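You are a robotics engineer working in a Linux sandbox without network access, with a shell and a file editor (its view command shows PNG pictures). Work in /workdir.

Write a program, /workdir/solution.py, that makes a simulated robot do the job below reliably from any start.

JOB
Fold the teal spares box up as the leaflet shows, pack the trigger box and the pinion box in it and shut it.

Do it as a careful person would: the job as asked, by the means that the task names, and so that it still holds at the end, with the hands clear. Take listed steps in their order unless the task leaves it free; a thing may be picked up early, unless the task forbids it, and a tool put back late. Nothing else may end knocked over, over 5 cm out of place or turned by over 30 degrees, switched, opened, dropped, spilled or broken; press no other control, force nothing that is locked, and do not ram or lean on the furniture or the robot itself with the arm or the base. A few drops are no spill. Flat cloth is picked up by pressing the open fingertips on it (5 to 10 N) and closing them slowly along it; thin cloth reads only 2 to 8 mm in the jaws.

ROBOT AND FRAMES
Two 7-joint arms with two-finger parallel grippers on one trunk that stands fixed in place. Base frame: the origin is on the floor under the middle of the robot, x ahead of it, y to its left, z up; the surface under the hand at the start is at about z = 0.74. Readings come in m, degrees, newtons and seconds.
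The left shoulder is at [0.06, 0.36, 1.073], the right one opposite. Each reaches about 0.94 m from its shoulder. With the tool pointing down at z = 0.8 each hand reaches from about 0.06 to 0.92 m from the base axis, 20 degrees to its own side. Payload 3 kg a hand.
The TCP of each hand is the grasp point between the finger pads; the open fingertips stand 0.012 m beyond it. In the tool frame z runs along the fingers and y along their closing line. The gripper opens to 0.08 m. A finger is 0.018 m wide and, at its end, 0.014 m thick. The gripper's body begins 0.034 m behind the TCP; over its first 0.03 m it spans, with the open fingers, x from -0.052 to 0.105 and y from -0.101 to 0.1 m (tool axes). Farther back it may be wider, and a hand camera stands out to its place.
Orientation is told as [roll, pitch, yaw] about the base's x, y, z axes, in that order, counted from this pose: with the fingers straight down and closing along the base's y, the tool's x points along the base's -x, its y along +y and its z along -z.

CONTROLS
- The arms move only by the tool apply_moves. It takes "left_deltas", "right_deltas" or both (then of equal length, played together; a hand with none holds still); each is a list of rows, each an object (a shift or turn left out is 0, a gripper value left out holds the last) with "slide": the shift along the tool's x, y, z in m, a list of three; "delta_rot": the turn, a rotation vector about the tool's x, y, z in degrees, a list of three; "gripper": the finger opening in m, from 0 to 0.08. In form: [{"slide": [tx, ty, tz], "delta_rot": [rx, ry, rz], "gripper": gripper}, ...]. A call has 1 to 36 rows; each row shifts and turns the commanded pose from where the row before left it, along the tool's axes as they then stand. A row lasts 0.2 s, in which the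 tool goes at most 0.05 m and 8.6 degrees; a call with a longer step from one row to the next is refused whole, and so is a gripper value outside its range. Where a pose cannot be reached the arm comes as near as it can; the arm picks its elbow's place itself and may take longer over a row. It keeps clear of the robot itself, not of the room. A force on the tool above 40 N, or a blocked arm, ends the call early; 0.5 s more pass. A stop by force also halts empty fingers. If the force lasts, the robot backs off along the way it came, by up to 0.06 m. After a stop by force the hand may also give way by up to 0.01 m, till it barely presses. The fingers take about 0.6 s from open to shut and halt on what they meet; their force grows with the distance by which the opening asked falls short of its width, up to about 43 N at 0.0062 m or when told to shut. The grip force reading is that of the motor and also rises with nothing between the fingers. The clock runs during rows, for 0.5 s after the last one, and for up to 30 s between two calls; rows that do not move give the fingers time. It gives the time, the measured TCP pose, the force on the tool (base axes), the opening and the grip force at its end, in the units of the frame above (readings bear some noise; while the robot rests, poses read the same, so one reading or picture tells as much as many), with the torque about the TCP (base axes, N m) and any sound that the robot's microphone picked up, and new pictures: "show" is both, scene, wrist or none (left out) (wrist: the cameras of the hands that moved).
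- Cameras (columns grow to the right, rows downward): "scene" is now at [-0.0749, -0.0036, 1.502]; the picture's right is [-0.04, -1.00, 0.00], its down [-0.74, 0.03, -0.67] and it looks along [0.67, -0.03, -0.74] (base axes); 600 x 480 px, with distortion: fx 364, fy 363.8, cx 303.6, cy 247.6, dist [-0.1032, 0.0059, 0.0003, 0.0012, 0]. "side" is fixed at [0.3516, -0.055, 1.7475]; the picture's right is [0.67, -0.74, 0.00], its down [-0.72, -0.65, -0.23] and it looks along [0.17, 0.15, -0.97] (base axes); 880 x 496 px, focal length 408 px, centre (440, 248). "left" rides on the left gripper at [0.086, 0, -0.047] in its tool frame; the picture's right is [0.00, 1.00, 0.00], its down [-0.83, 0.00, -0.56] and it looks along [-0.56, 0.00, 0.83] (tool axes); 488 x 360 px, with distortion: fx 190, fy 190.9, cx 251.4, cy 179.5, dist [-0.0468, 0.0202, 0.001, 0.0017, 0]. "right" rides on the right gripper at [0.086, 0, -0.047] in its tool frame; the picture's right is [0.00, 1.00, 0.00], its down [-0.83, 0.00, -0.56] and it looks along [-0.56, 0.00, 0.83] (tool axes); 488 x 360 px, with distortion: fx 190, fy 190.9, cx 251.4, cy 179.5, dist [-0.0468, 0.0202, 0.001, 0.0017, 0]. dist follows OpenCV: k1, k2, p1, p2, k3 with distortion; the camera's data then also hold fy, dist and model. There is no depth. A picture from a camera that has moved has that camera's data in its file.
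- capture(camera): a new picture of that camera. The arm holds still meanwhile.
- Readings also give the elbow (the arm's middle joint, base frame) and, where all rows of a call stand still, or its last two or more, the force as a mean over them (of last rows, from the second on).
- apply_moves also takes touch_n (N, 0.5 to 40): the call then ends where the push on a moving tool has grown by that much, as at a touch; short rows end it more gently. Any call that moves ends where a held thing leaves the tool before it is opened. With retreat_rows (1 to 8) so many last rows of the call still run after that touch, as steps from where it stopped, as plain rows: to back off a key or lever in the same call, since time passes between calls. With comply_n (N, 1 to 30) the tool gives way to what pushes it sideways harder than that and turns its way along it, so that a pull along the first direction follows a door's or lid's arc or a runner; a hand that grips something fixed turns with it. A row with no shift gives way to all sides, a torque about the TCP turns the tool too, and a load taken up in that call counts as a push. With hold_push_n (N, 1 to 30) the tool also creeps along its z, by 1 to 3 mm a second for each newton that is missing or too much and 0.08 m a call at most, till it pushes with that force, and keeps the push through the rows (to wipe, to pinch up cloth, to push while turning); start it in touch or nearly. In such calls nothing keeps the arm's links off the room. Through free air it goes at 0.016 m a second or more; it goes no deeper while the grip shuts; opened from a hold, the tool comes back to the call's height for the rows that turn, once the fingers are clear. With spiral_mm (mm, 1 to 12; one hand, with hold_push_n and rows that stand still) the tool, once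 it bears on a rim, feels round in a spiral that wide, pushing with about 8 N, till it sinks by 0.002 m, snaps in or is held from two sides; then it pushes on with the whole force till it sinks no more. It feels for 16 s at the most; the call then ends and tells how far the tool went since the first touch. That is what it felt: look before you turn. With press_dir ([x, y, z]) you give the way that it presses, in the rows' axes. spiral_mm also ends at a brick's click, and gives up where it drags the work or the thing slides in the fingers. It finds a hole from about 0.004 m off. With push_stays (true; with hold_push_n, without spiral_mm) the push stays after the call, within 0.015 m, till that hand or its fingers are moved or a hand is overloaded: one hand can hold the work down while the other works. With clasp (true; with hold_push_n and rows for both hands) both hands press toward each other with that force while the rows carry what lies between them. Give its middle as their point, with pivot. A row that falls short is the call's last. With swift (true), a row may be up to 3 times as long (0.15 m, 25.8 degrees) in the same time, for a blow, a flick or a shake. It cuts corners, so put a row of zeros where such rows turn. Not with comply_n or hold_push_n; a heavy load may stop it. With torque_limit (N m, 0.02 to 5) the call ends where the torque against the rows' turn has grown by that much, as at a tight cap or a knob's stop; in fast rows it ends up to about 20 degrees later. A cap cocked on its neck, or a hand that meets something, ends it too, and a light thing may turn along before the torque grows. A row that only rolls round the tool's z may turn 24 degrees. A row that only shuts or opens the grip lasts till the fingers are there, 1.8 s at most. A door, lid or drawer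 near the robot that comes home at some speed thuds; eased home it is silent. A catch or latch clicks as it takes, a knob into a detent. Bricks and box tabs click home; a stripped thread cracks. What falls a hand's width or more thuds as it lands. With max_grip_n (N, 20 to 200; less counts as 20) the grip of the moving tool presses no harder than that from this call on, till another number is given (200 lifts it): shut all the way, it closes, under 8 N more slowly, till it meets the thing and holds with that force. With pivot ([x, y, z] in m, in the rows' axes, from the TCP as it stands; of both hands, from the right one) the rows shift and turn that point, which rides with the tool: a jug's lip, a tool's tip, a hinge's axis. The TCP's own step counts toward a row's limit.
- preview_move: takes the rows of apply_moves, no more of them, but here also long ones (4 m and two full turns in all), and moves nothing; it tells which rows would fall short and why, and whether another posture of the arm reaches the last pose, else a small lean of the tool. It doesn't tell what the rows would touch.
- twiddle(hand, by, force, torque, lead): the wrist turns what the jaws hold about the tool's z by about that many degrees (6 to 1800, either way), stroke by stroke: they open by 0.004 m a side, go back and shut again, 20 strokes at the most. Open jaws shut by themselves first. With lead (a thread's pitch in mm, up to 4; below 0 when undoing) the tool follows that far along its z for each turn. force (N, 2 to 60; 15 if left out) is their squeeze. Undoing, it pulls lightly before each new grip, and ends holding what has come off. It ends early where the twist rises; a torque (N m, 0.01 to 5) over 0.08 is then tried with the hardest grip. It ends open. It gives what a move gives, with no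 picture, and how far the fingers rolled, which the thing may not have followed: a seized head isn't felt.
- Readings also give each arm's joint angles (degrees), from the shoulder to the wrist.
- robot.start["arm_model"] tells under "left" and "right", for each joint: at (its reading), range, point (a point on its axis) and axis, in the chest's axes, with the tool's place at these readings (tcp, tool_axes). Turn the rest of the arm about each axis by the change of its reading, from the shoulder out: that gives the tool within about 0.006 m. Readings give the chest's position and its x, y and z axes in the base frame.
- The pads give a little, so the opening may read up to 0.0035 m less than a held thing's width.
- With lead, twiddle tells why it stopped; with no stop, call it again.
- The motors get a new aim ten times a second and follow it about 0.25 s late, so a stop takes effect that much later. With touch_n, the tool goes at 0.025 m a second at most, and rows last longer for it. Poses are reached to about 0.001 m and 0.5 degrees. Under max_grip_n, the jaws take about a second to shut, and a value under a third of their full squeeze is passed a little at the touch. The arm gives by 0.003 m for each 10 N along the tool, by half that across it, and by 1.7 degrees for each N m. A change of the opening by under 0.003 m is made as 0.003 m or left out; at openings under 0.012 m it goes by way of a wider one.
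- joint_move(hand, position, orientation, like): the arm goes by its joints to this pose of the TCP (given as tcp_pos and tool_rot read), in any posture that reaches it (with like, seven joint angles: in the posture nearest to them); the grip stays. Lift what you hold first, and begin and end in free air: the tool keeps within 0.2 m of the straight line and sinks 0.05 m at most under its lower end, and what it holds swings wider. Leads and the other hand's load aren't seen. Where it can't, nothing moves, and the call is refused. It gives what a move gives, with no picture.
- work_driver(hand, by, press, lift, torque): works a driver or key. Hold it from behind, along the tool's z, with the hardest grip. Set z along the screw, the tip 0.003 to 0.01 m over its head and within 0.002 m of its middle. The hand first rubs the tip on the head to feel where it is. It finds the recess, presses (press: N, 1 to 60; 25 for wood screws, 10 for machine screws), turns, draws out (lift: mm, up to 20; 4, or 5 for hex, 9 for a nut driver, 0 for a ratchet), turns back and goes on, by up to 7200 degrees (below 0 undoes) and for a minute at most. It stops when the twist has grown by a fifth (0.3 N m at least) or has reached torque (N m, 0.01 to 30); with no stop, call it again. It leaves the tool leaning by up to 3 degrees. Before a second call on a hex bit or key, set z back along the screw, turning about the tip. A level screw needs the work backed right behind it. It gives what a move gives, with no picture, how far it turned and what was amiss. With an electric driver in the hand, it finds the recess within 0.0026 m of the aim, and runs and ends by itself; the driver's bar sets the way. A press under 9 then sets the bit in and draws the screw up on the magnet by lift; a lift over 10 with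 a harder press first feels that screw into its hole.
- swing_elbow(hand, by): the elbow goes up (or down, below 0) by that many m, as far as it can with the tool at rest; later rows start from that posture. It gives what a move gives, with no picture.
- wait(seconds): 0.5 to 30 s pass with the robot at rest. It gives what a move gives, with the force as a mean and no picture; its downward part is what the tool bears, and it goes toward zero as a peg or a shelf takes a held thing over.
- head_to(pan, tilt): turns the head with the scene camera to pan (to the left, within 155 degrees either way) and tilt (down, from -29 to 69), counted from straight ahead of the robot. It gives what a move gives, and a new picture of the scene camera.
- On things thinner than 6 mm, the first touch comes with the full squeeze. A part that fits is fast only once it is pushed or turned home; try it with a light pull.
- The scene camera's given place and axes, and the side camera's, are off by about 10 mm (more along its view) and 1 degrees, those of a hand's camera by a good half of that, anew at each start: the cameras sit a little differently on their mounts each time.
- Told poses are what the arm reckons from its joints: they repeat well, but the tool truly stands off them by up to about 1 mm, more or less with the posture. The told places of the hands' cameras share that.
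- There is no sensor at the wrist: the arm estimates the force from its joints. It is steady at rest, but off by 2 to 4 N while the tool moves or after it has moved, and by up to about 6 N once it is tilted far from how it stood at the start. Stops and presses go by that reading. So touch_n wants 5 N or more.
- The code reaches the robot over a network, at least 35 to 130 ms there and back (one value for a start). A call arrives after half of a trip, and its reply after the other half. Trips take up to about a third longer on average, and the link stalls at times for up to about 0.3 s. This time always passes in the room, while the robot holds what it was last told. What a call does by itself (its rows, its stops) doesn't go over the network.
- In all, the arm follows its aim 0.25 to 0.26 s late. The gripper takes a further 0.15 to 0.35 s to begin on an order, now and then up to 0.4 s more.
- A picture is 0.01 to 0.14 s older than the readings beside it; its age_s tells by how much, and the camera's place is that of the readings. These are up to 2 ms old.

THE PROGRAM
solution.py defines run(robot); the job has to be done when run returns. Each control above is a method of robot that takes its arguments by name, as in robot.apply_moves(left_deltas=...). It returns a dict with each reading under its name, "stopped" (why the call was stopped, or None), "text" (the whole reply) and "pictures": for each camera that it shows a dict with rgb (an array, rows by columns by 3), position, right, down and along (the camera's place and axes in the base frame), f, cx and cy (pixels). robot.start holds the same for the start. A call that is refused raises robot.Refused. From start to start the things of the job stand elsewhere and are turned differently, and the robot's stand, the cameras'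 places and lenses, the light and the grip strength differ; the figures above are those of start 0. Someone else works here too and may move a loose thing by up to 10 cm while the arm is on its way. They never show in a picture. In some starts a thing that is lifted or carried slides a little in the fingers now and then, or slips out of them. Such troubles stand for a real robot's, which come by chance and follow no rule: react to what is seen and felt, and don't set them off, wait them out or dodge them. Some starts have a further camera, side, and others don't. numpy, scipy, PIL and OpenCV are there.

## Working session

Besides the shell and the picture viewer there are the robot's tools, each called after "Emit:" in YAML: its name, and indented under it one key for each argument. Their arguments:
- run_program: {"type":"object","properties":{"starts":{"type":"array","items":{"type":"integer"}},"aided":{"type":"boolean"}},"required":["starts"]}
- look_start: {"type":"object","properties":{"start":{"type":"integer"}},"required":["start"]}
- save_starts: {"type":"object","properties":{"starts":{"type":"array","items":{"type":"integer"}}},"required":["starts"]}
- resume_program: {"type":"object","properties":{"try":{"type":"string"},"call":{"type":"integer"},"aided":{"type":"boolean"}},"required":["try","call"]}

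Start 0 reads:
time: 0.0
left_tcp_pos: [0.5615, 0.2438, 1.0118]
left_tool_rot: [0.0, 0.0, 0.0]
left_wrist_force: [0.0, 0.0, 0.0]
left_torque: [0.0, 0.0, 0.0]
left_opening: 0.08
left_gripper_force: 0.1
left_joint angles: [8.8, -1.6, 4.3, 129.7, 0.2, 51.8, 13.0]
left_elbow: [0.132, 0.3431, 1.3911]
right_tcp_pos: [0.6262, -0.2335, 1.0387]
right_tool_rot: [0.0, 0.0, 0.1]
right_wrist_force: [0.0, 0.0, 0.0]
right_torque: [0.0, 0.0, 0.0]
right_opening: 0.08
right_gripper_force: 0.0
right_joint angles: [8.0, 7.2, 4.7, 114.3, -0.7, 58.5, 13.0]
right_elbow: [0.179, -0.3361, 1.376]
chest position: [-0.0, 0.0001, 1.0731]
chest axes: [[1.0, 0.0004, 0.0], [-0.0004, 1.0, 0.0], [0.0, 0.0, 1.0]]
head pan, tilt: [-2.3, 47.8]
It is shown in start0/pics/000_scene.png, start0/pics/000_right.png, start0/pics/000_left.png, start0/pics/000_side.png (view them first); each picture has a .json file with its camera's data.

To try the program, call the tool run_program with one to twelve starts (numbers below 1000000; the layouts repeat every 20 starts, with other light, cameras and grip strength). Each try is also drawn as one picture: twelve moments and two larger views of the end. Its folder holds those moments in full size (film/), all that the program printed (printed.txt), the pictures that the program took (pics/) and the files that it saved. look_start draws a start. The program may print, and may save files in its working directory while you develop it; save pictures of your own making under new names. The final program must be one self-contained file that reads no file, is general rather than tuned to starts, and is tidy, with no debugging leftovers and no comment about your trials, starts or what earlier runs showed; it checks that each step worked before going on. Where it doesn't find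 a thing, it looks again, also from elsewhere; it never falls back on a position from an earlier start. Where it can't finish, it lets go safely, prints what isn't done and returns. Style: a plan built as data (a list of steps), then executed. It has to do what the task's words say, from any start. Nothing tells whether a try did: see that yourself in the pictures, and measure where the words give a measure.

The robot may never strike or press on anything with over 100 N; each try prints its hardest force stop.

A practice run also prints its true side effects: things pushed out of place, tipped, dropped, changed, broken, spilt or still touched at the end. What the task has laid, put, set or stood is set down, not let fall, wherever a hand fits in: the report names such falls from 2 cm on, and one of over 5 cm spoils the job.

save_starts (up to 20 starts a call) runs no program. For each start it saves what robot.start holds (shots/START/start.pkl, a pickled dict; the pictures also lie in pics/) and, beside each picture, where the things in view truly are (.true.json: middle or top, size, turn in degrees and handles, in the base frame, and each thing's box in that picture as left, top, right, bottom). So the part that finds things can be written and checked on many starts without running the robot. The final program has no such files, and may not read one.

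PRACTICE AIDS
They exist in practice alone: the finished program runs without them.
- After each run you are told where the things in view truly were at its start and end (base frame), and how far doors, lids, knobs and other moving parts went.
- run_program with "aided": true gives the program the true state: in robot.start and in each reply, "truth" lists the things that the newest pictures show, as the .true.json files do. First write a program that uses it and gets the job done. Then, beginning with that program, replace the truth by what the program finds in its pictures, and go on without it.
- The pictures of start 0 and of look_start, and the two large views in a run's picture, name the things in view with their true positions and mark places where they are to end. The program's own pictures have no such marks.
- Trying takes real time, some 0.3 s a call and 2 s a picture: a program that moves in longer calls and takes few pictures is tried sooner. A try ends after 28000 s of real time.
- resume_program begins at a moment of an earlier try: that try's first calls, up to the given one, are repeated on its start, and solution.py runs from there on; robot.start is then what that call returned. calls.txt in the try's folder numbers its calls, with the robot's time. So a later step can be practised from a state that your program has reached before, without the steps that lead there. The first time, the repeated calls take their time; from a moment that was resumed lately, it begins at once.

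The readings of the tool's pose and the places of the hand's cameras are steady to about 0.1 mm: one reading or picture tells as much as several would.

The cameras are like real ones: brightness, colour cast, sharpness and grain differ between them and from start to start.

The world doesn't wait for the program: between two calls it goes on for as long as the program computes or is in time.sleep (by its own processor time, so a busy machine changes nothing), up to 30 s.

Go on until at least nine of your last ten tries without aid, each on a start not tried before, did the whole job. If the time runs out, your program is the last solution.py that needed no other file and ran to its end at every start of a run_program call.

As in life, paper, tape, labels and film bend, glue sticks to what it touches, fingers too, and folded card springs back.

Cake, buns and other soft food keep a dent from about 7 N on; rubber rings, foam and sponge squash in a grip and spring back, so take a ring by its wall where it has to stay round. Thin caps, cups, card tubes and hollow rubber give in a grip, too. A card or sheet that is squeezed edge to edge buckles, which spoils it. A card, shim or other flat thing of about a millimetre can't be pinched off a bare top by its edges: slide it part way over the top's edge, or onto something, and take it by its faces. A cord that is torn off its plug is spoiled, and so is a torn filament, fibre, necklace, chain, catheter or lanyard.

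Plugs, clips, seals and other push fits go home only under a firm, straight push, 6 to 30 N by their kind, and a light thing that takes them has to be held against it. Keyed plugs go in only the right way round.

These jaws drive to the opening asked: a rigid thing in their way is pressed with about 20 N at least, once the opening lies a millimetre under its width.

```bash
cd /workdir; ls -laR . | head -100; nproc; free -g; python3 -c "import numpy, scipy, cv2, PIL; print(numpy.__version__, scipy.__version__, cv2.__version__, PIL.__version__)"; python3 --version
```

```text
.:
total 16
drwxr-xr-x  4 agent agent 4096 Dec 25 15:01 .
drwxr-xr-x 22 root  root  4096 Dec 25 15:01 ..
drwxr-xr-x  2 agent agent 4096 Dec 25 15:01 pics
drwxr-xr-x  3 agent agent 4096 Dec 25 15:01 start0

./pics:
total 8
drwxr-xr-x 2 agent agent 4096 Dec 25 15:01 .
drwxr-xr-x 4 agent agent 4096 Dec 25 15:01 ..

./start0:
total 12
drwxr-xr-x 3 agent agent 4096 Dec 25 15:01 .
drwxr-xr-x 4 agent agent 4096 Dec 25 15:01 ..
drwxr-xr-x 2 agent agent 4096 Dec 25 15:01 pics

./start0/pics:
total 1632
drwxr-xr-x 2 agent agent   4096 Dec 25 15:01 .
drwxr-xr-x 3 agent agent   4096 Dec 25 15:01 ..
-rw-r--r-- 1 agent agent    269 Jan  1  1970 000_left.json
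-rw-r--r-- 1 agent agent 272148 Jan  1  1970 000_left.png
-rw-r--r-- 1 agent agent    269 Jan  1  1970 000_right.json
-rw-r--r-- 1 agent agent 242950 Jan  1  1970 000_right.png
-rw-r--r-- 1 agent agent    278 Jan  1  1970 000_scene.json
-rw-r--r-- 1 agent agent 471932 Jan  1  1970 000_scene.png
-rw-r--r-- 1 agent agent    196 Jan  1  1970 000_side.json
-rw-r--r-- 1 agent agent 650262 Jan  1  1970 000_side.png
2
               total        used        free      shared  buff/cache   available
Mem:               3           0           3           0           0           3
Swap:              0           0           0
2.3.5 1.16.1 4.12.0 12.3.0
Python 3.13.15
```

View /workdir/start0/pics/000_scene.png

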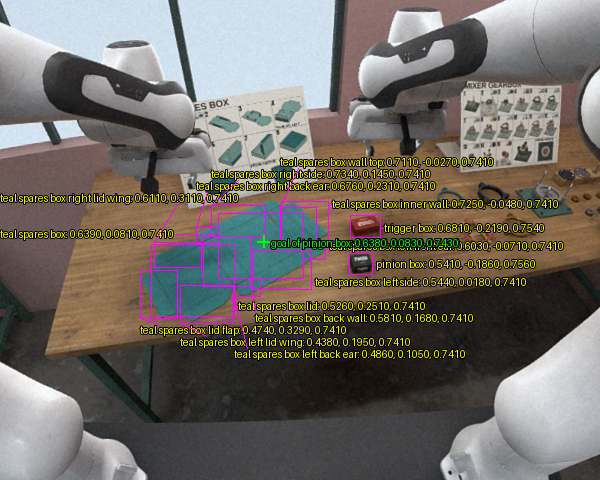

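View /workdir/start0/pics/000_right.png

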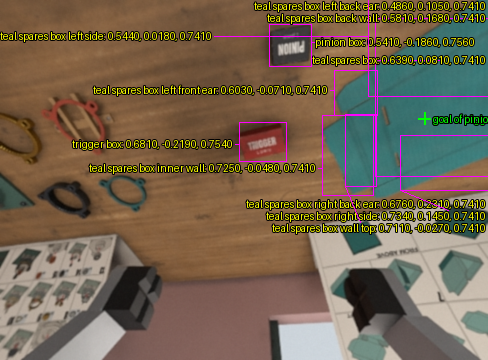

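View /workdir/start0/pics/000_left.png

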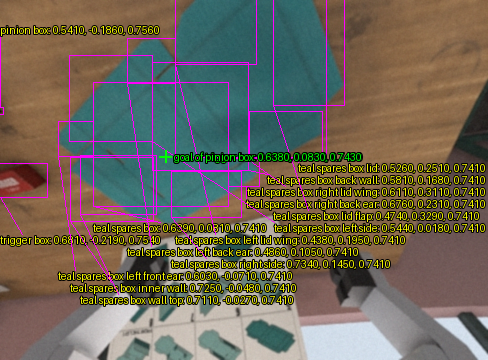

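View /workdir/start0/pics/000_side.png

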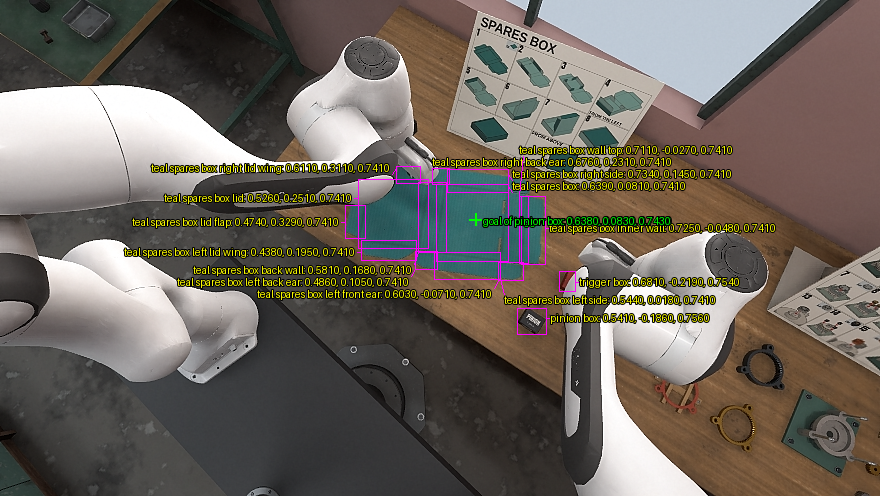

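Emit:
save_starts:
  starts: [0,1,2,3,4,5,6,7,8,9,10,11,12,13,14,15,16,17,18,19]

```text
shots/0: start.pkl, pics/000_scene.true.json, pics/000_right.true.json, pics/000_left.true.json, pics/000_side.true.json
shots/1: start.pkl, pics/000_scene.true.json, pics/000_right.true.json, pics/000_left.true.json, pics/000_side.true.json
shots/2: start.pkl, pics/000_scene.true.json, pics/000_right.true.json, pics/000_left.true.json, pics/000_side.true.json
shots/3: start.pkl, pics/000_scene.true.json, pics/000_right.true.json, pics/000_left.true.json, pics/000_side.true.json
shots/4: start.pkl, pics/000_scene.true.json, pics/000_right.true.json, pics/000_left.true.json, pics/000_side.true.json
shots/5: start.pkl, pics/000_scene.true.json, pics/000_right.true.json, pics/000_left.true.json, pics/000_side.true.json
shots/6: start.pkl, pics/000_scene.true.json, pics/000_right.true.json, pics/000_left.true.json, pics/000_side.true.json
shots/7: start.pkl, pics/000_scene.true.json, pics/000_right.true.json, pics/000_left.true.json, pics/000_side.true.json
shots/8: start.pkl, pics/000_scene.true.json, pics/000_right.true.json, pics/000_left.true.json, pics/000_side.true.json
shots/9: start.pkl, pics/000_scene.true.json, pics/000_right.true.json, pics/000_left.true.json, pics/000_side.true.json
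shots/10: start.pkl, pics/000_scene.true.json, pics/000_right.true.json, pics/000_left.true.json, pics/000_side.true.json
shots/11: start.pkl, pics/000_scene.true.json, pics/000_right.true.json, pics/000_left.true.json, pics/000_side.true.json
shots/12: start.pkl, pics/000_scene.true.json, pics/000_right.true.json, pics/000_left.true.json, pics/000_side.true.json
shots/13: start.pkl, pics/000_scene.true.json, pics/000_right.true.json, pics/000_left.true.json, pics/000_side.true.json
shots/14: start.pkl, pics/000_scene.true.json, pics/000_right.true.json, pics/000_left.true.json, pics/000_side.true.json
shots/15: start.pkl, pics/000_scene.true.json, pics/000_right.true.json, pics/000_left.true.json, pics/000_side.true.json
shots/16: start.pkl, pics/000_scene.true.json, pics/000_right.true.json, pics/000_left.true.json, pics/000_side.true.json
shots/17: start.pkl, pics/000_scene.true.json, pics/000_right.true.json, pics/000_left.true.json, pics/000_side.true.json
shots/18: start.pkl, pics/000_scene.true.json, pics/000_right.true.json, pics/000_left.true.json, pics/000_side.true.json
shots/19: start.pkl, pics/000_scene.true.json, pics/000_right.true.json, pics/000_left.true.json, pics/000_side.true.json
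```

```bash
cd /workdir; cat start0/pics/*.json; ls -R shots | head -40
```

```text
{"position": [0.4763, 0.2445, 1.0598], "right": [-0.0011, 1.0, 0.0], "down": [0.8268, 0.0008, 0.5624], "along": [0.5624, 0.0006, -0.8268], "f": 190.0, "cx": 251.4, "cy": 179.5, "fy": 190.9, "dist": [-0.0468, 0.0202, 0.001, 0.0017, 0], "model": "radial", "age_s": 0.042}{"position": [0.5399, -0.2337, 1.0866], "right": [-0.002, 1.0, 0.0], "down": [0.8272, 0.0016, 0.5619], "along": [0.5619, 0.0012, -0.8272], "f": 190.0, "cx": 251.4, "cy": 179.5, "fy": 190.9, "dist": [-0.0468, 0.0202, 0.001, 0.0017, 0], "model": "radial", "age_s": 0.026}{"position": [-0.0749, -0.0036, 1.502], "right": [-0.0401, -0.9992, 0.0], "down": [-0.7397, 0.0297, -0.6723], "along": [0.6718, -0.0269, -0.7403], "f": 364.0, "cx": 303.6, "cy": 247.6, "fy": 363.8, "dist": [-0.1032, 0.0059, 0.0003, 0.0012, 0], "model": "radial", "age_s": 0.023}{"position": [0.3516, -0.055, 1.7475], "right": [0.67, -0.7424, 0.0], "down": [-0.7232, -0.6527, -0.2259], "along": [0.1677, 0.1513, -0.9742], "f": 407.9, "cx": 440.0, "cy": 248.0, "age_s": 0.041}shots:
0
1
10
11
12
13
14
15
16
17
18
19
2
3
4
5
6
7
8
9

shots/0:
pics
start.pkl

shots/0/pics:
000_left.json
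000_left.png
000_left.true.json
000_right.json
000_right.png
000_right.true.json
000_scene.json
000_scene.png
000_scene.true.json
000_side.json
000_side.png
000_side.true.json
```

```bash
cd /workdir; cat shots/0/pics/000_side.true.json; echo; python3 -c "
import pickle
s=pickle.load(open('shots/0/start.pkl','rb'))
for k,v in s.items():
    if k=='pictures':
        for c,p in v.items(): print(c,{kk:(vv if kk!='rgb' else vv.shape) for kk,vv in p.items()})
    else: print(k,':',v)
"
```

```text
{"time_s": 0.0, "things": [{"name": "teal spares box", "centre": [0.639, 0.081, 0.741], "size": [0.183, 0.163, 0.003], "yaw": 34.0, "tilt": 0, "foot_top_z": [0.74, 0.743], "box": [436, 184, 508, 261]}, {"name": "trigger box", "centre": [0.681, -0.219, 0.754], "size": [0.075, 0.045, 0.028], "yaw": 104.0, "tilt": 0, "foot_top_z": [0.74, 0.768], "box": [559, 271, 575, 291]}, {"name": "teal spares box inside", "top": [0.638, 0.083, 0.743], "size": [0.156, 0.126], "yaw": 34.0}, {"name": "pinion box", "centre": [0.541, -0.186, 0.756], "size": [0.05, 0.04, 0.032], "yaw": -83.0, "tilt": 0, "foot_top_z": [0.74, 0.772], "box": [517, 308, 546, 334]}, {"name": "teal spares box lid", "centre": [0.526, 0.251, 0.741], "moves": "turns", "axis": [0.83, 0.55, 0.0], "pivot": [0.569, 0.187, 0.741], "now": 0.0, "shut_open": [90.0, 0.0], "box": [358, 179, 428, 248]}, {"name": "teal spares box back wall", "centre": [0.581, 0.168, 0.741], "moves": "turns", "axis": [0.83, 0.55, 0.0], "pivot": [0.594, 0.149, 0.741], "now": -0.0, "shut_open": [90.0, 0.0], "box": [418, 182, 446, 252]}, {"name": "teal spares box right lid wing", "centre": [0.611, 0.311, 0.741], "handles": [[0.615, 0.326, 0.741]], "moves": "turns", "axis": [0.55, -0.83, 0.0], "pivot": [0.598, 0.299, 0.741], "now": 0.0, "shut_open": [90.0, 0.0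], "box": [396, 166, 420, 183]}, {"name": "teal spares box right back ear", "centre": [0.676, 0.231, 0.741], "handles": [[0.662, 0.244, 0.741]], "moves": "turns", "axis": [0.83, 0.55, 0.0], "pivot": [0.691, 0.21, 0.741], "now": 0.0, "shut_open": [90.0, 0.0], "box": [432, 168, 449, 184]}, {"name": "teal spares box lid flap", "centre": [0.474, 0.329, 0.741], "handles": [[0.468, 0.338, 0.741]], "moves": "turns", "axis": [0.83, 0.55, 0.0], "pivot": [0.484, 0.314, 0.741], "now": 0.0, "shut_open": [90.0, 0.0], "box": [345, 205, 365, 238]}, {"name": "teal spares box left lid wing", "centre": [0.438, 0.195, 0.741], "handles": [[0.422, 0.197, 0.741]], "moves": "turns", "axis": [-0.55, 0.83, 0.0], "pivot": [0.454, 0.202, 0.741], "now": 0.0, "shut_open": [90.0, 0.0], "box": [361, 240, 416, 260]}, {"name": "teal spares box left back ear", "centre": [0.486, 0.105, 0.741], "handles": [[0.484, 0.125, 0.741]], "moves": "turns", "axis": [0.83, 0.55, 0.0], "pivot": [0.5, 0.083, 0.741], "now": 0.0, "shut_open": [90.0, 0.0], "box": [415, 251, 437, 269]}, {"name": "teal spares box right side", "centre": [0.734, 0.145, 0.741], "moves": "turns", "axis": [0.55, -0.83, 0.0], "pivot": [0.715, 0.132, 0.741], "now": 0.0, "shut_open": [90.0, 0.0], "box": [447, 169, 508, 192]}, {"name": "teal spares box left front ear", "centre": [0.603, -0.071, 0.741], "handles": [[0.623, -0.084, 0.741]], "moves": "turns", "axis": [-0.83, -0.55, 0.0], "pivot": [0.587, -0.047, 0.741], "now": -0.0, "shut_open": [90.0, 0.0], "box": [498, 262, 523, 280]}, {"name": "teal spares box left side", "centre": [0.544, 0.018, 0.741], "moves": "turns", "axis": [-0.55, 0.83, 0.0], "pivot": [0.563, 0.031, 0.741], "now": 0.0, "shut_open": [90.0, 0.0], "box": [434, 252, 500, 279]}, {"name": "teal spares box inner wall", "centre": [0.725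, -0.048, 0.741], "handles": [[0.733, -0.06, 0.741]], "moves": "turns", "axis": [-0.83, -0.55, 0.0], "pivot": [0.713, -0.03, 0.741], "now": 0.0, "shut_open": [90.0, 0.0], "box": [521, 196, 545, 264]}, {"name": "teal spares box wall top", "centre": [0.711, -0.027, 0.741], "moves": "turns", "axis": [-0.83, -0.55, 0.0], "pivot": [0.709, -0.024, 0.741], "now": -0.0, "shut_open": [90.0, 0.0], "box": [519, 196, 528, 263]}]}
stopped : None
text : time: 0.0
left_tcp_pos: [0.5615, 0.2438, 1.0118]
left_tool_rot: [0.0, 0.0, 0.0]
left_wrist_force: [0.0, 0.0, 0.0]
left_torque: [0.0, 0.0, 0.0]
left_opening: 0.08
left_gripper_force: 0.1
left_joint angles: [8.8, -1.6, 4.3, 129.7, 0.2, 51.8, 13.0]
left_elbow: [0.132, 0.3431, 1.3911]
right_tcp_pos: [0.6262, -0.2335, 1.0387]
right_tool_rot: [0.0, 0.0, 0.1]
right_wrist_force: [0.0, 0.0, 0.0]
right_torque: [0.0, 0.0, 0.0]
right_opening: 0.08
right_gripper_force: 0.0
right_joint angles: [8.0, 7.2, 4.7, 114.3, -0.7, 58.5, 13.0]
right_elbow: [0.179, -0.3361, 1.376]
chest position: [-0.0, 0.0001, 1.0731]
chest axes: [[1.0, 0.0004, 0.0], [-0.0004, 1.0, 0.0], [0.0, 0.0, 1.0]]
head pan, tilt: [-2.3, 47.8]
time : 0.0
left_tcp_pos : [0.5615, 0.2438, 1.0118]
left_tool_rot : [0.0, 0.0, 0.0]
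left_wrist_force : [0.0, 0.0, 0.0]
left_torque : [0.0, 0.0, 0.0]
left_opening : 0.08
left_gripper_force : 0.1
left_joint angles : [8.8, -1.6, 4.3, 129.7, 0.2, 51.8, 13.0]
left_elbow : [0.132, 0.3431, 1.3911]
right_tcp_pos : [0.6262, -0.2335, 1.0387]
right_tool_rot : [0.0, 0.0, 0.1]
right_wrist_force : [0.0, 0.0, 0.0]
right_torque : [0.0, 0.0, 0.0]
right_opening : 0.08
right_gripper_force : 0.0
right_joint angles : [8.0, 7.2, 4.7, 114.3, -0.7, 58.5, 13.0]
right_elbow : [0.179, -0.3361, 1.376]
chest position : [-0.0, 0.0001, 1.0731]
chest axes : [[1.0, 0.0004, 0.0], [-0.0004, 1.0, 0.0], [0.0, 0.0, 1.0]]
head pan, tilt : [-2.3, 47.8]
scene {'position': array([-0.0749, -0.0036,  1.502 ]), 'right': array([-0.0401, -0.9992,  0.    ]), 'down': array([-0.7397,  0.0297, -0.6723]), 'along': array([ 0.6718, -0.0269, -0.7403]), 'f': 364.0, 'cx': 303.6, 'cy': 247.6, 'fy': 363.8, 'dist': array([-0.1032,  0.0059,  0.0003,  0.0012,  0.    ]), 'model': 'radial', 'age_s': 0.023, 'rgb': (480, 600, 3)}
right {'position': array([ 0.5399, -0.2337,  1.0866]), 'right': array([-0.002,  1.   ,  0.   ]), 'down': array([0.8272, 0.0016, 0.5619]), 'along': array([ 0.5619,  0.0012, -0.8272]), 'f': 190.0, 'cx': 251.4, 'cy': 179.5, 'fy': 190.9, 'dist': array([-0.0468,  0.0202,  0.001 ,  0.0017,  0.    ]), 'model': 'radial', 'age_s': 0.026, 'rgb': (360, 488, 3)}
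left {'position': array([0.4763, 0.2445, 1.0598]), 'right': array([-0.0011,  1.    ,  0.    ]), 'down': array([8.268e-01, 8.000e-04, 5.624e-01]), 'along': array([ 5.624e-01,  6.000e-04, -8.268e-01]), 'f': 190.0, 'cx': 251.4, 'cy': 179.5, 'fy': 190.9, 'dist': array([-0.0468,  0.0202,  0.001 ,  0.0017,  0.    ]), 'model': 'radial', 'age_s': 0.042, 'rgb': (360, 488, 3)}
side {'position': array([ 0.3516, -0.055 ,  1.7475]), 'right': array([ 0.67  , -0.7424,  0.    ]), 'down': array([-0.7232, -0.6527, -0.2259]), 'along': array([ 0.1677,  0.1513, -0.9742]), 'f': 407.9, 'cx': 440.0, 'cy': 248.0, 'age_s': 0.041, 'rgb': (496, 880, 3)}
arm_model : {'left': {'at': [8.75, -1.58, 4.31, 129.71, 0.15, 51.85, 12.97], 'range': [[-164.0, 164.0], [-99.0, 99.0], [-164.0, 164.0], [6.0, 174.0], [-164.0, 164.0], [-33.0, 179.0], [-209.0, 119.0]], 'point': [[0.06, 0.36, 0.0], [0.06, 0.36, 0.0], [0.0514, 0.3613, 0.3159], [0.1317, 0.3427, 0.3181], [0.4757, 0.2633, 0.1459], [0.4757, 0.2633, 0.1459], [0.5614, 0.2436, 0.0389]], 'axis': [[0.0, 0.0, -1.0], [0.1521, 0.9884, 0.0], [0.0273, -0.0042, -0.9996], [0.2259, 0.9741, 0.0021], [-0.7665, 0.1764, 0.6175], [0.2243, 0.9745, 0.0], [-0.0003, 0.0001, 1.0]], 'slides': [False, False, False, False, False, False, False], 'tcp': [0.5615, 0.2435, -0.0611], 'tool_axes': [[-1.0, -0.0001, -0.0003], [-0.0001, 1.0, -0.0001], [0.0003, -0.0001, -1.0]]}, 'right': {'at': [8.01, 7.23, 4.7, 114.28, -0.69, 58.53, 12.97], 'range': [[-164.0, 164.0], [-99.0, 99.0], [-164.0, 164.0], [6.0, 174.0], [-164.0, 164.0], [-33.0, 179.0], [-209.0, 119.0]], 'point': [[0.06, -0.36, 0.0], [0.06, -0.36, 0.0], [0.0994, -0.3545, 0.3135], [0.1792, -0.3364, 0.3031], [0.5405, -0.2537, 0.1729], [0.5405, -0.2537, 0.1729], [0.6262, -0.2339, 0.0659]], 'axis': [[0.0, 0.0, 1.0], [-0.1394, 0.9902, 0.0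], [0.1247, 0.0176, 0.992], [-0.2195, 0.9756, 0.0103], [0.8308, 0.1924, -0.5223], [-0.2256, 0.9742, 0.0001], [-0.0003, 0.0, -1.0]], 'slides': [False, False, False, False, False, False, False], 'tcp': [0.6261, -0.2339, -0.0341], 'tool_axes': [[-1.0, -0.0012, 0.0003], [-0.0012, 1.0, 0.0], [-0.0003, 0.0, -1.0]]}}
```

```bash
cd /workdir; python3 -c "
from PIL import Image
ims=[Image.open(f'shots/{i}/pics/000_scene.png') for i in range(20)]
print([im.size for im in ims])
for g in range(0,20,6):
    W=Image.new('RGB',(1800,960))
    for k,im in enumerate(ims[g:g+6]):
        W.paste(im,((k%3)*600,(k//3)*480))
    W.save(f'pics/sheet{g}.png')
im=Image.open('shots/0/pics/000_side.png').crop((430,0,680,180)).resize((1500,1080),Image.LANCZOS); im.save('pics/leaf0.png')
"
```

```text
[(600, 480), (600, 480), (600, 480), (600, 480), (600, 480), (600, 480), (600, 480), (600, 480), (600, 480), (600, 480), (600, 480), (600, 480), (600, 480), (600, 480), (600, 480), (600, 480), (600, 480), (600, 480), (600, 480), (600, 480)]
```

View /workdir/pics/leaf0.png

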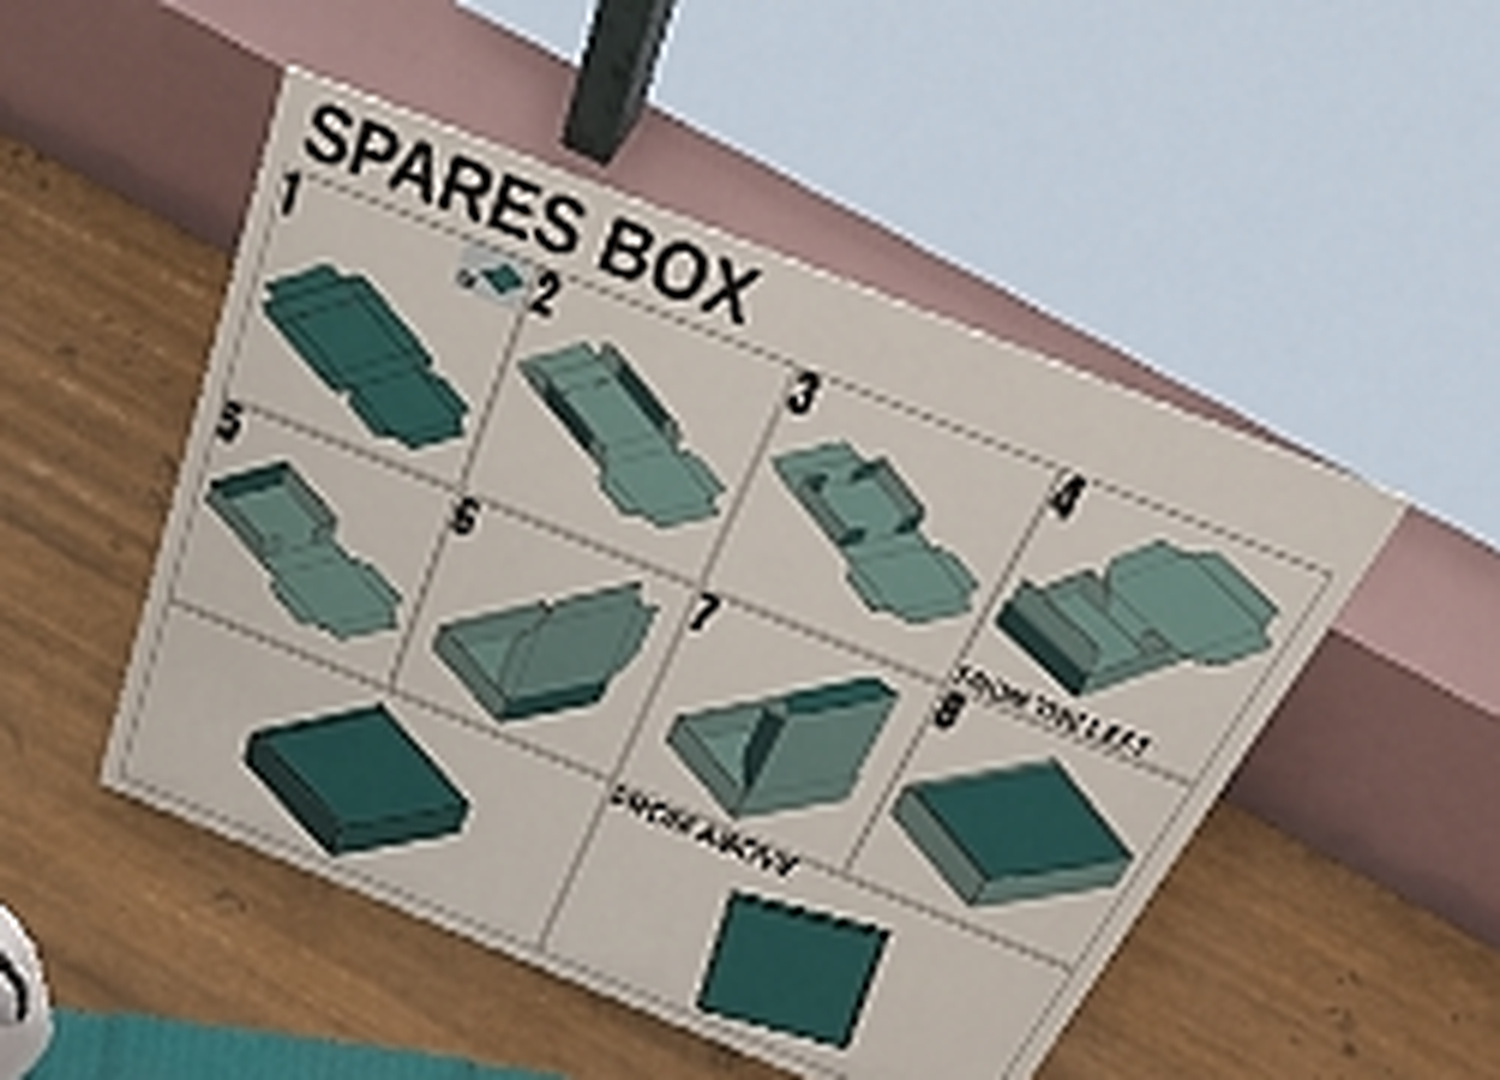

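View /workdir/pics/sheet0.png

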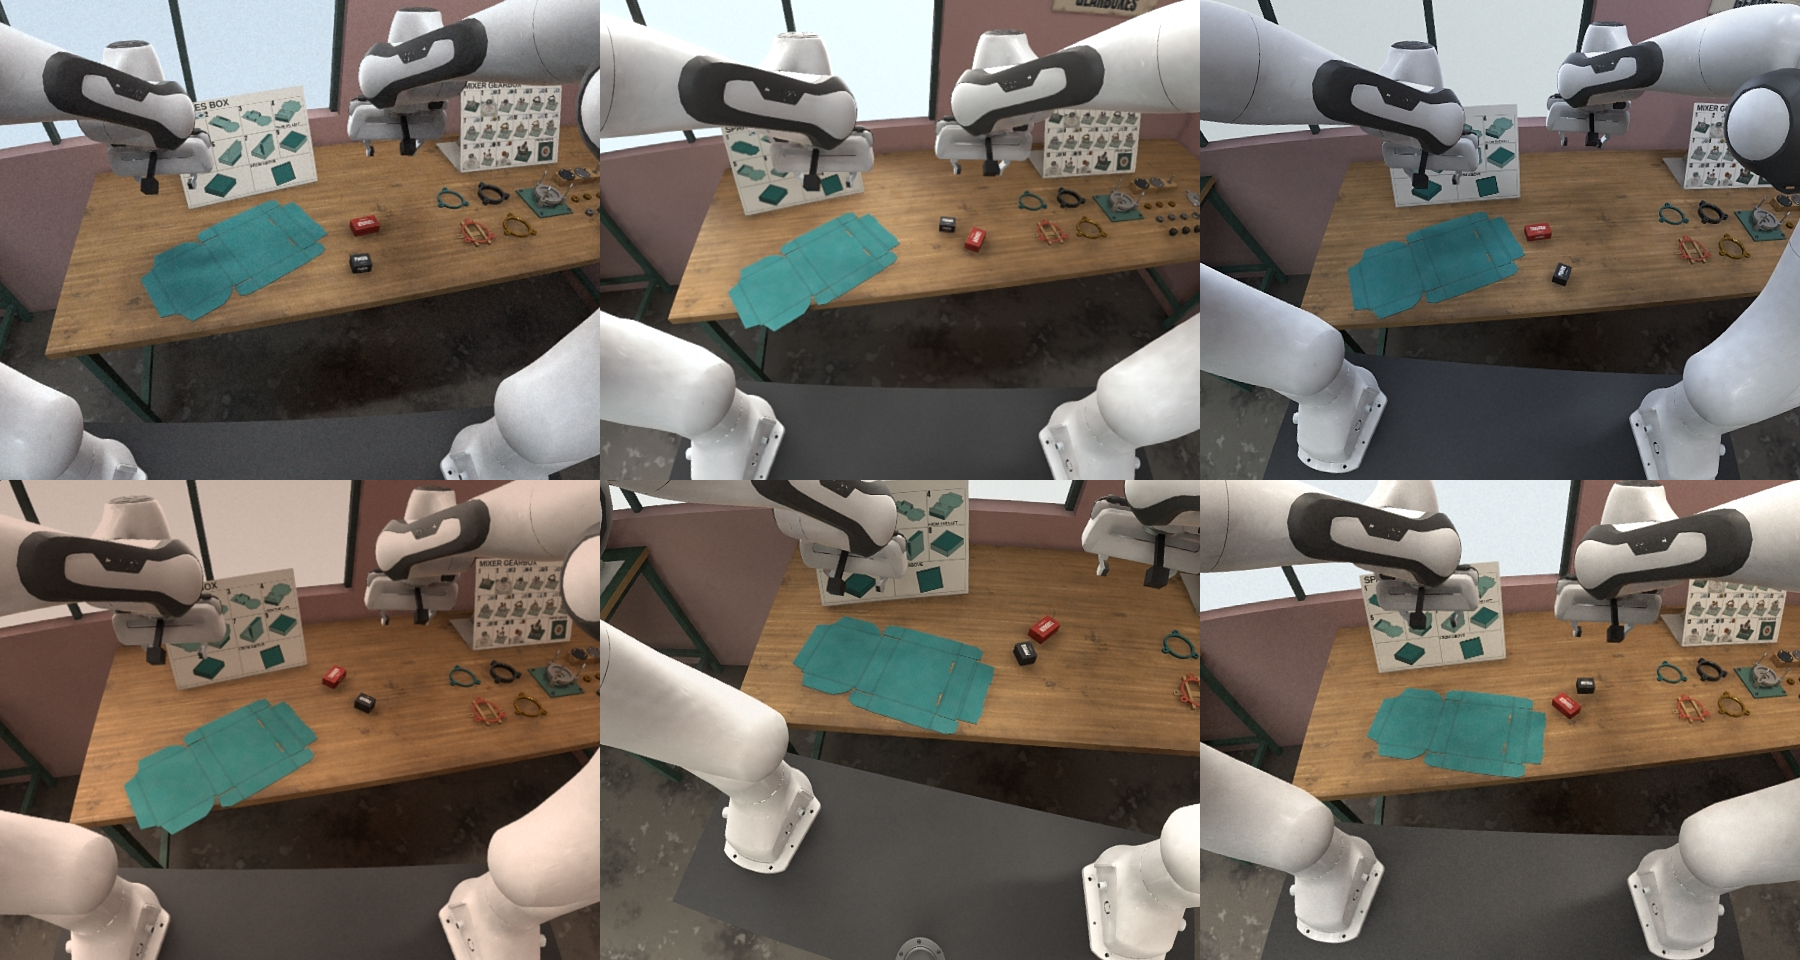

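```bash
cd /workdir; cat > truthsum.py <<'E'
import json,glob,pickle
for i in range(20):
    th={}
    for f in glob.glob(f'shots/{i}/pics/*.true.json'):
        for t in json.load(open(f))['things']: th[t['name']]=t
    s=pickle.load(open(f'shots/{i}/start.pkl','rb'))
    b=th['teal spares box']
    print(i,b['centre'],b['size'],b['yaw'],'| T',th['trigger box']['centre'],th['trigger box']['size'],th['trigger box']['yaw'],'| P',th['pinion box']['centre'],th['pinion box']['size'],th['pinion box']['yaw'],list(s['pictures']), s['chest position'])
    if i==0: print(sorted(th))
E
python3 truthsum.py
```

```text
0 [0.639, 0.081, 0.741] [0.183, 0.163, 0.003] 34.0 | T [0.681, -0.219, 0.754] [0.075, 0.045, 0.028] 104.0 | P [0.541, -0.186, 0.756] [0.05, 0.04, 0.032] -83.0 ['scene', 'right', 'left', 'side'] [-0.0, 0.0001, 1.0731]
['pinion box', 'teal spares box', 'teal spares box back wall', 'teal spares box inner wall', 'teal spares box inside', 'teal spares box left back ear', 'teal spares box left front ear', 'teal spares box left lid wing', 'teal spares box left side', 'teal spares box lid', 'teal spares box lid flap', 'teal spares box right back ear', 'teal spares box right lid wing', 'teal spares box right side', 'teal spares box wall top', 'trigger box']
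1 [0.552, 0.228, 0.741] [0.183, 0.163, 0.003] 40.0 | T [0.606, -0.194, 0.754] [0.075, 0.045, 0.028] 155.0 | P [0.668, -0.111, 0.756] [0.05, 0.04, 0.032] -96.0 ['scene', 'right', 'left', 'side'] [0.0, 0.0001, 1.073]
2 [0.487, 0.17, 0.741] [0.183, 0.163, 0.003] 28.0 | T [0.577, -0.062, 0.754] [0.075, 0.045, 0.028] -75.0 | P [0.424, -0.129, 0.756] [0.05, 0.04, 0.032] -20.0 ['scene', 'right', 'left', 'side'] [-0.0001, 0.0, 1.0729]
3 [0.487, 0.151, 0.741] [0.183, 0.163, 0.003] 34.0 | T [0.748, -0.103, 0.754] [0.075, 0.045, 0.028] -35.0 | P [0.63, -0.184, 0.756] [0.05, 0.04, 0.032] 55.0 ['scene', 'right', 'left', 'side'] [0.0, 0.0001, 1.073]
4 [0.438, 0.151, 0.741] [0.183, 0.163, 0.003] -6.0 | T [0.652, -0.145, 0.754] [0.075, 0.045, 0.028] 145.0 | P [0.555, -0.101, 0.756] [0.05, 0.04, 0.032] 27.0 ['scene', 'right', 'left', 'side'] [-0.0, 0.0, 1.0731]
5 [0.45, 0.083, 0.741] [0.183, 0.163, 0.003] -6.0 | T [0.538, -0.16, 0.754] [0.075, 0.045, 0.028] 42.0 | P [0.618, -0.225, 0.756] [0.05, 0.04, 0.032] 93.0 ['scene', 'right', 'left', 'side'] [-0.0, 0.0, 1.073]
6 [0.479, 0.028, 0.741] [0.183, 0.163, 0.003] 12.0 | T [0.502, -0.266, 0.754] [0.075, 0.045, 0.028] 10.0 | P [0.54, -0.185, 0.756] [0.05, 0.04, 0.032] 118.0 ['scene', 'right', 'left', 'side'] [-0.0001, 0.0002, 1.0729]
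7 [0.457, 0.115, 0.741] [0.183, 0.163, 0.003] 20.0 | T [0.722, -0.102, 0.754] [0.075, 0.045, 0.028] -140.0 | P [0.513, -0.166, 0.756] [0.05, 0.04, 0.032] -108.0 ['scene', 'right', 'left', 'side'] [-0.0001, -0.0001, 1.0731]
8 [0.447, 0.072, 0.741] [0.183, 0.163, 0.003] -11.0 | T [0.687, -0.098, 0.754] [0.075, 0.045, 0.028] -43.0 | P [0.533, -0.199, 0.756] [0.05, 0.04, 0.032] -24.0 ['scene', 'right', 'left', 'side'] [0.0001, 0.0001, 1.0731]
9 [0.469, 0.008, 0.741] [0.183, 0.163, 0.003] -8.0 | T [0.528, -0.239, 0.754] [0.075, 0.045, 0.028] 97.0 | P [0.439, -0.253, 0.756] [0.05, 0.04, 0.032] -52.0 ['scene', 'right', 'left', 'side'] [0.0, 0.0001, 1.0732]
10 [0.463, 0.072, 0.741] [0.183, 0.163, 0.003] 15.0 | T [0.646, -0.1, 0.754] [0.075, 0.045, 0.028] 157.0 | P [0.525, -0.241, 0.756] [0.05, 0.04, 0.032] -139.0 ['scene', 'right', 'left', 'side'] [0.0001, -0.0001, 1.0728]
11 [0.509, 0.161, 0.741] [0.183, 0.163, 0.003] -5.0 | T [0.479, -0.107, 0.754] [0.075, 0.045, 0.028] 168.0 | P [0.619, -0.173, 0.756] [0.05, 0.04, 0.032] 55.0 ['scene', 'right', 'left', 'side'] [-0.0001, 0.0001, 1.0731]
12 [0.48, 0.099, 0.741] [0.183, 0.163, 0.003] 9.0 | T [0.498, -0.173, 0.754] [0.075, 0.045, 0.028] -168.0 | P [0.648, -0.092, 0.756] [0.05, 0.04, 0.032] -38.0 ['scene', 'right', 'left', 'side'] [-0.0001, 0.0, 1.0728]
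13 [0.518, 0.062, 0.741] [0.183, 0.163, 0.003] 1.0 | T [0.41, -0.211, 0.754] [0.075, 0.045, 0.028] 143.0 | P [0.589, -0.161, 0.756] [0.05, 0.04, 0.032] 9.0 ['scene', 'right', 'left', 'side'] [-0.0, 0.0001, 1.0729]
14 [0.518, 0.091, 0.741] [0.183, 0.163, 0.003] 9.0 | T [0.633, -0.313, 0.754] [0.075, 0.045, 0.028] -109.0 | P [0.617, -0.157, 0.756] [0.05, 0.04, 0.032] -104.0 ['scene', 'right', 'left', 'side'] [0.0001, 0.0001, 1.0731]
15 [0.504, 0.052, 0.741] [0.183, 0.163, 0.003] 13.0 | T [0.594, -0.252, 0.754] [0.075, 0.045, 0.028] -151.0 | P [0.418, -0.226, 0.756] [0.05, 0.04, 0.032] 70.0 ['scene', 'right', 'left', 'side'] [-0.0001, 0.0001, 1.073]
16 [0.477, 0.153, 0.741] [0.183, 0.163, 0.003] 25.0 | T [0.713, -0.186, 0.754] [0.075, 0.045, 0.028] 167.0 | P [0.538, -0.103, 0.756] [0.05, 0.04, 0.032] 35.0 ['scene', 'right', 'left', 'side'] [0.0, 0.0, 1.073]
17 [0.575, 0.183, 0.741] [0.183, 0.163, 0.003] 33.0 | T [0.709, -0.16, 0.754] [0.075, 0.045, 0.028] 6.0 | P [0.591, -0.108, 0.756] [0.05, 0.04, 0.032] -32.0 ['scene', 'right', 'left', 'side'] [-0.0, -0.0001, 1.0727]
18 [0.551, 0.158, 0.741] [0.183, 0.163, 0.003] 20.0 | T [0.604, -0.081, 0.754] [0.075, 0.045, 0.028] -93.0 | P [0.452, -0.156, 0.756] [0.05, 0.04, 0.032] 101.0 ['scene', 'right', 'left', 'side'] [-0.0, 0.0, 1.073]
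19 [0.583, 0.124, 0.741] [0.183, 0.163, 0.003] -1.0 | T [0.628, -0.288, 0.754] [0.075, 0.045, 0.028] 8.0 | P [0.593, -0.13, 0.756] [0.05, 0.04, 0.032] 122.0 ['scene', 'right', 'left', 'side'] [-0.0001, -0.0001, 1.073]
```

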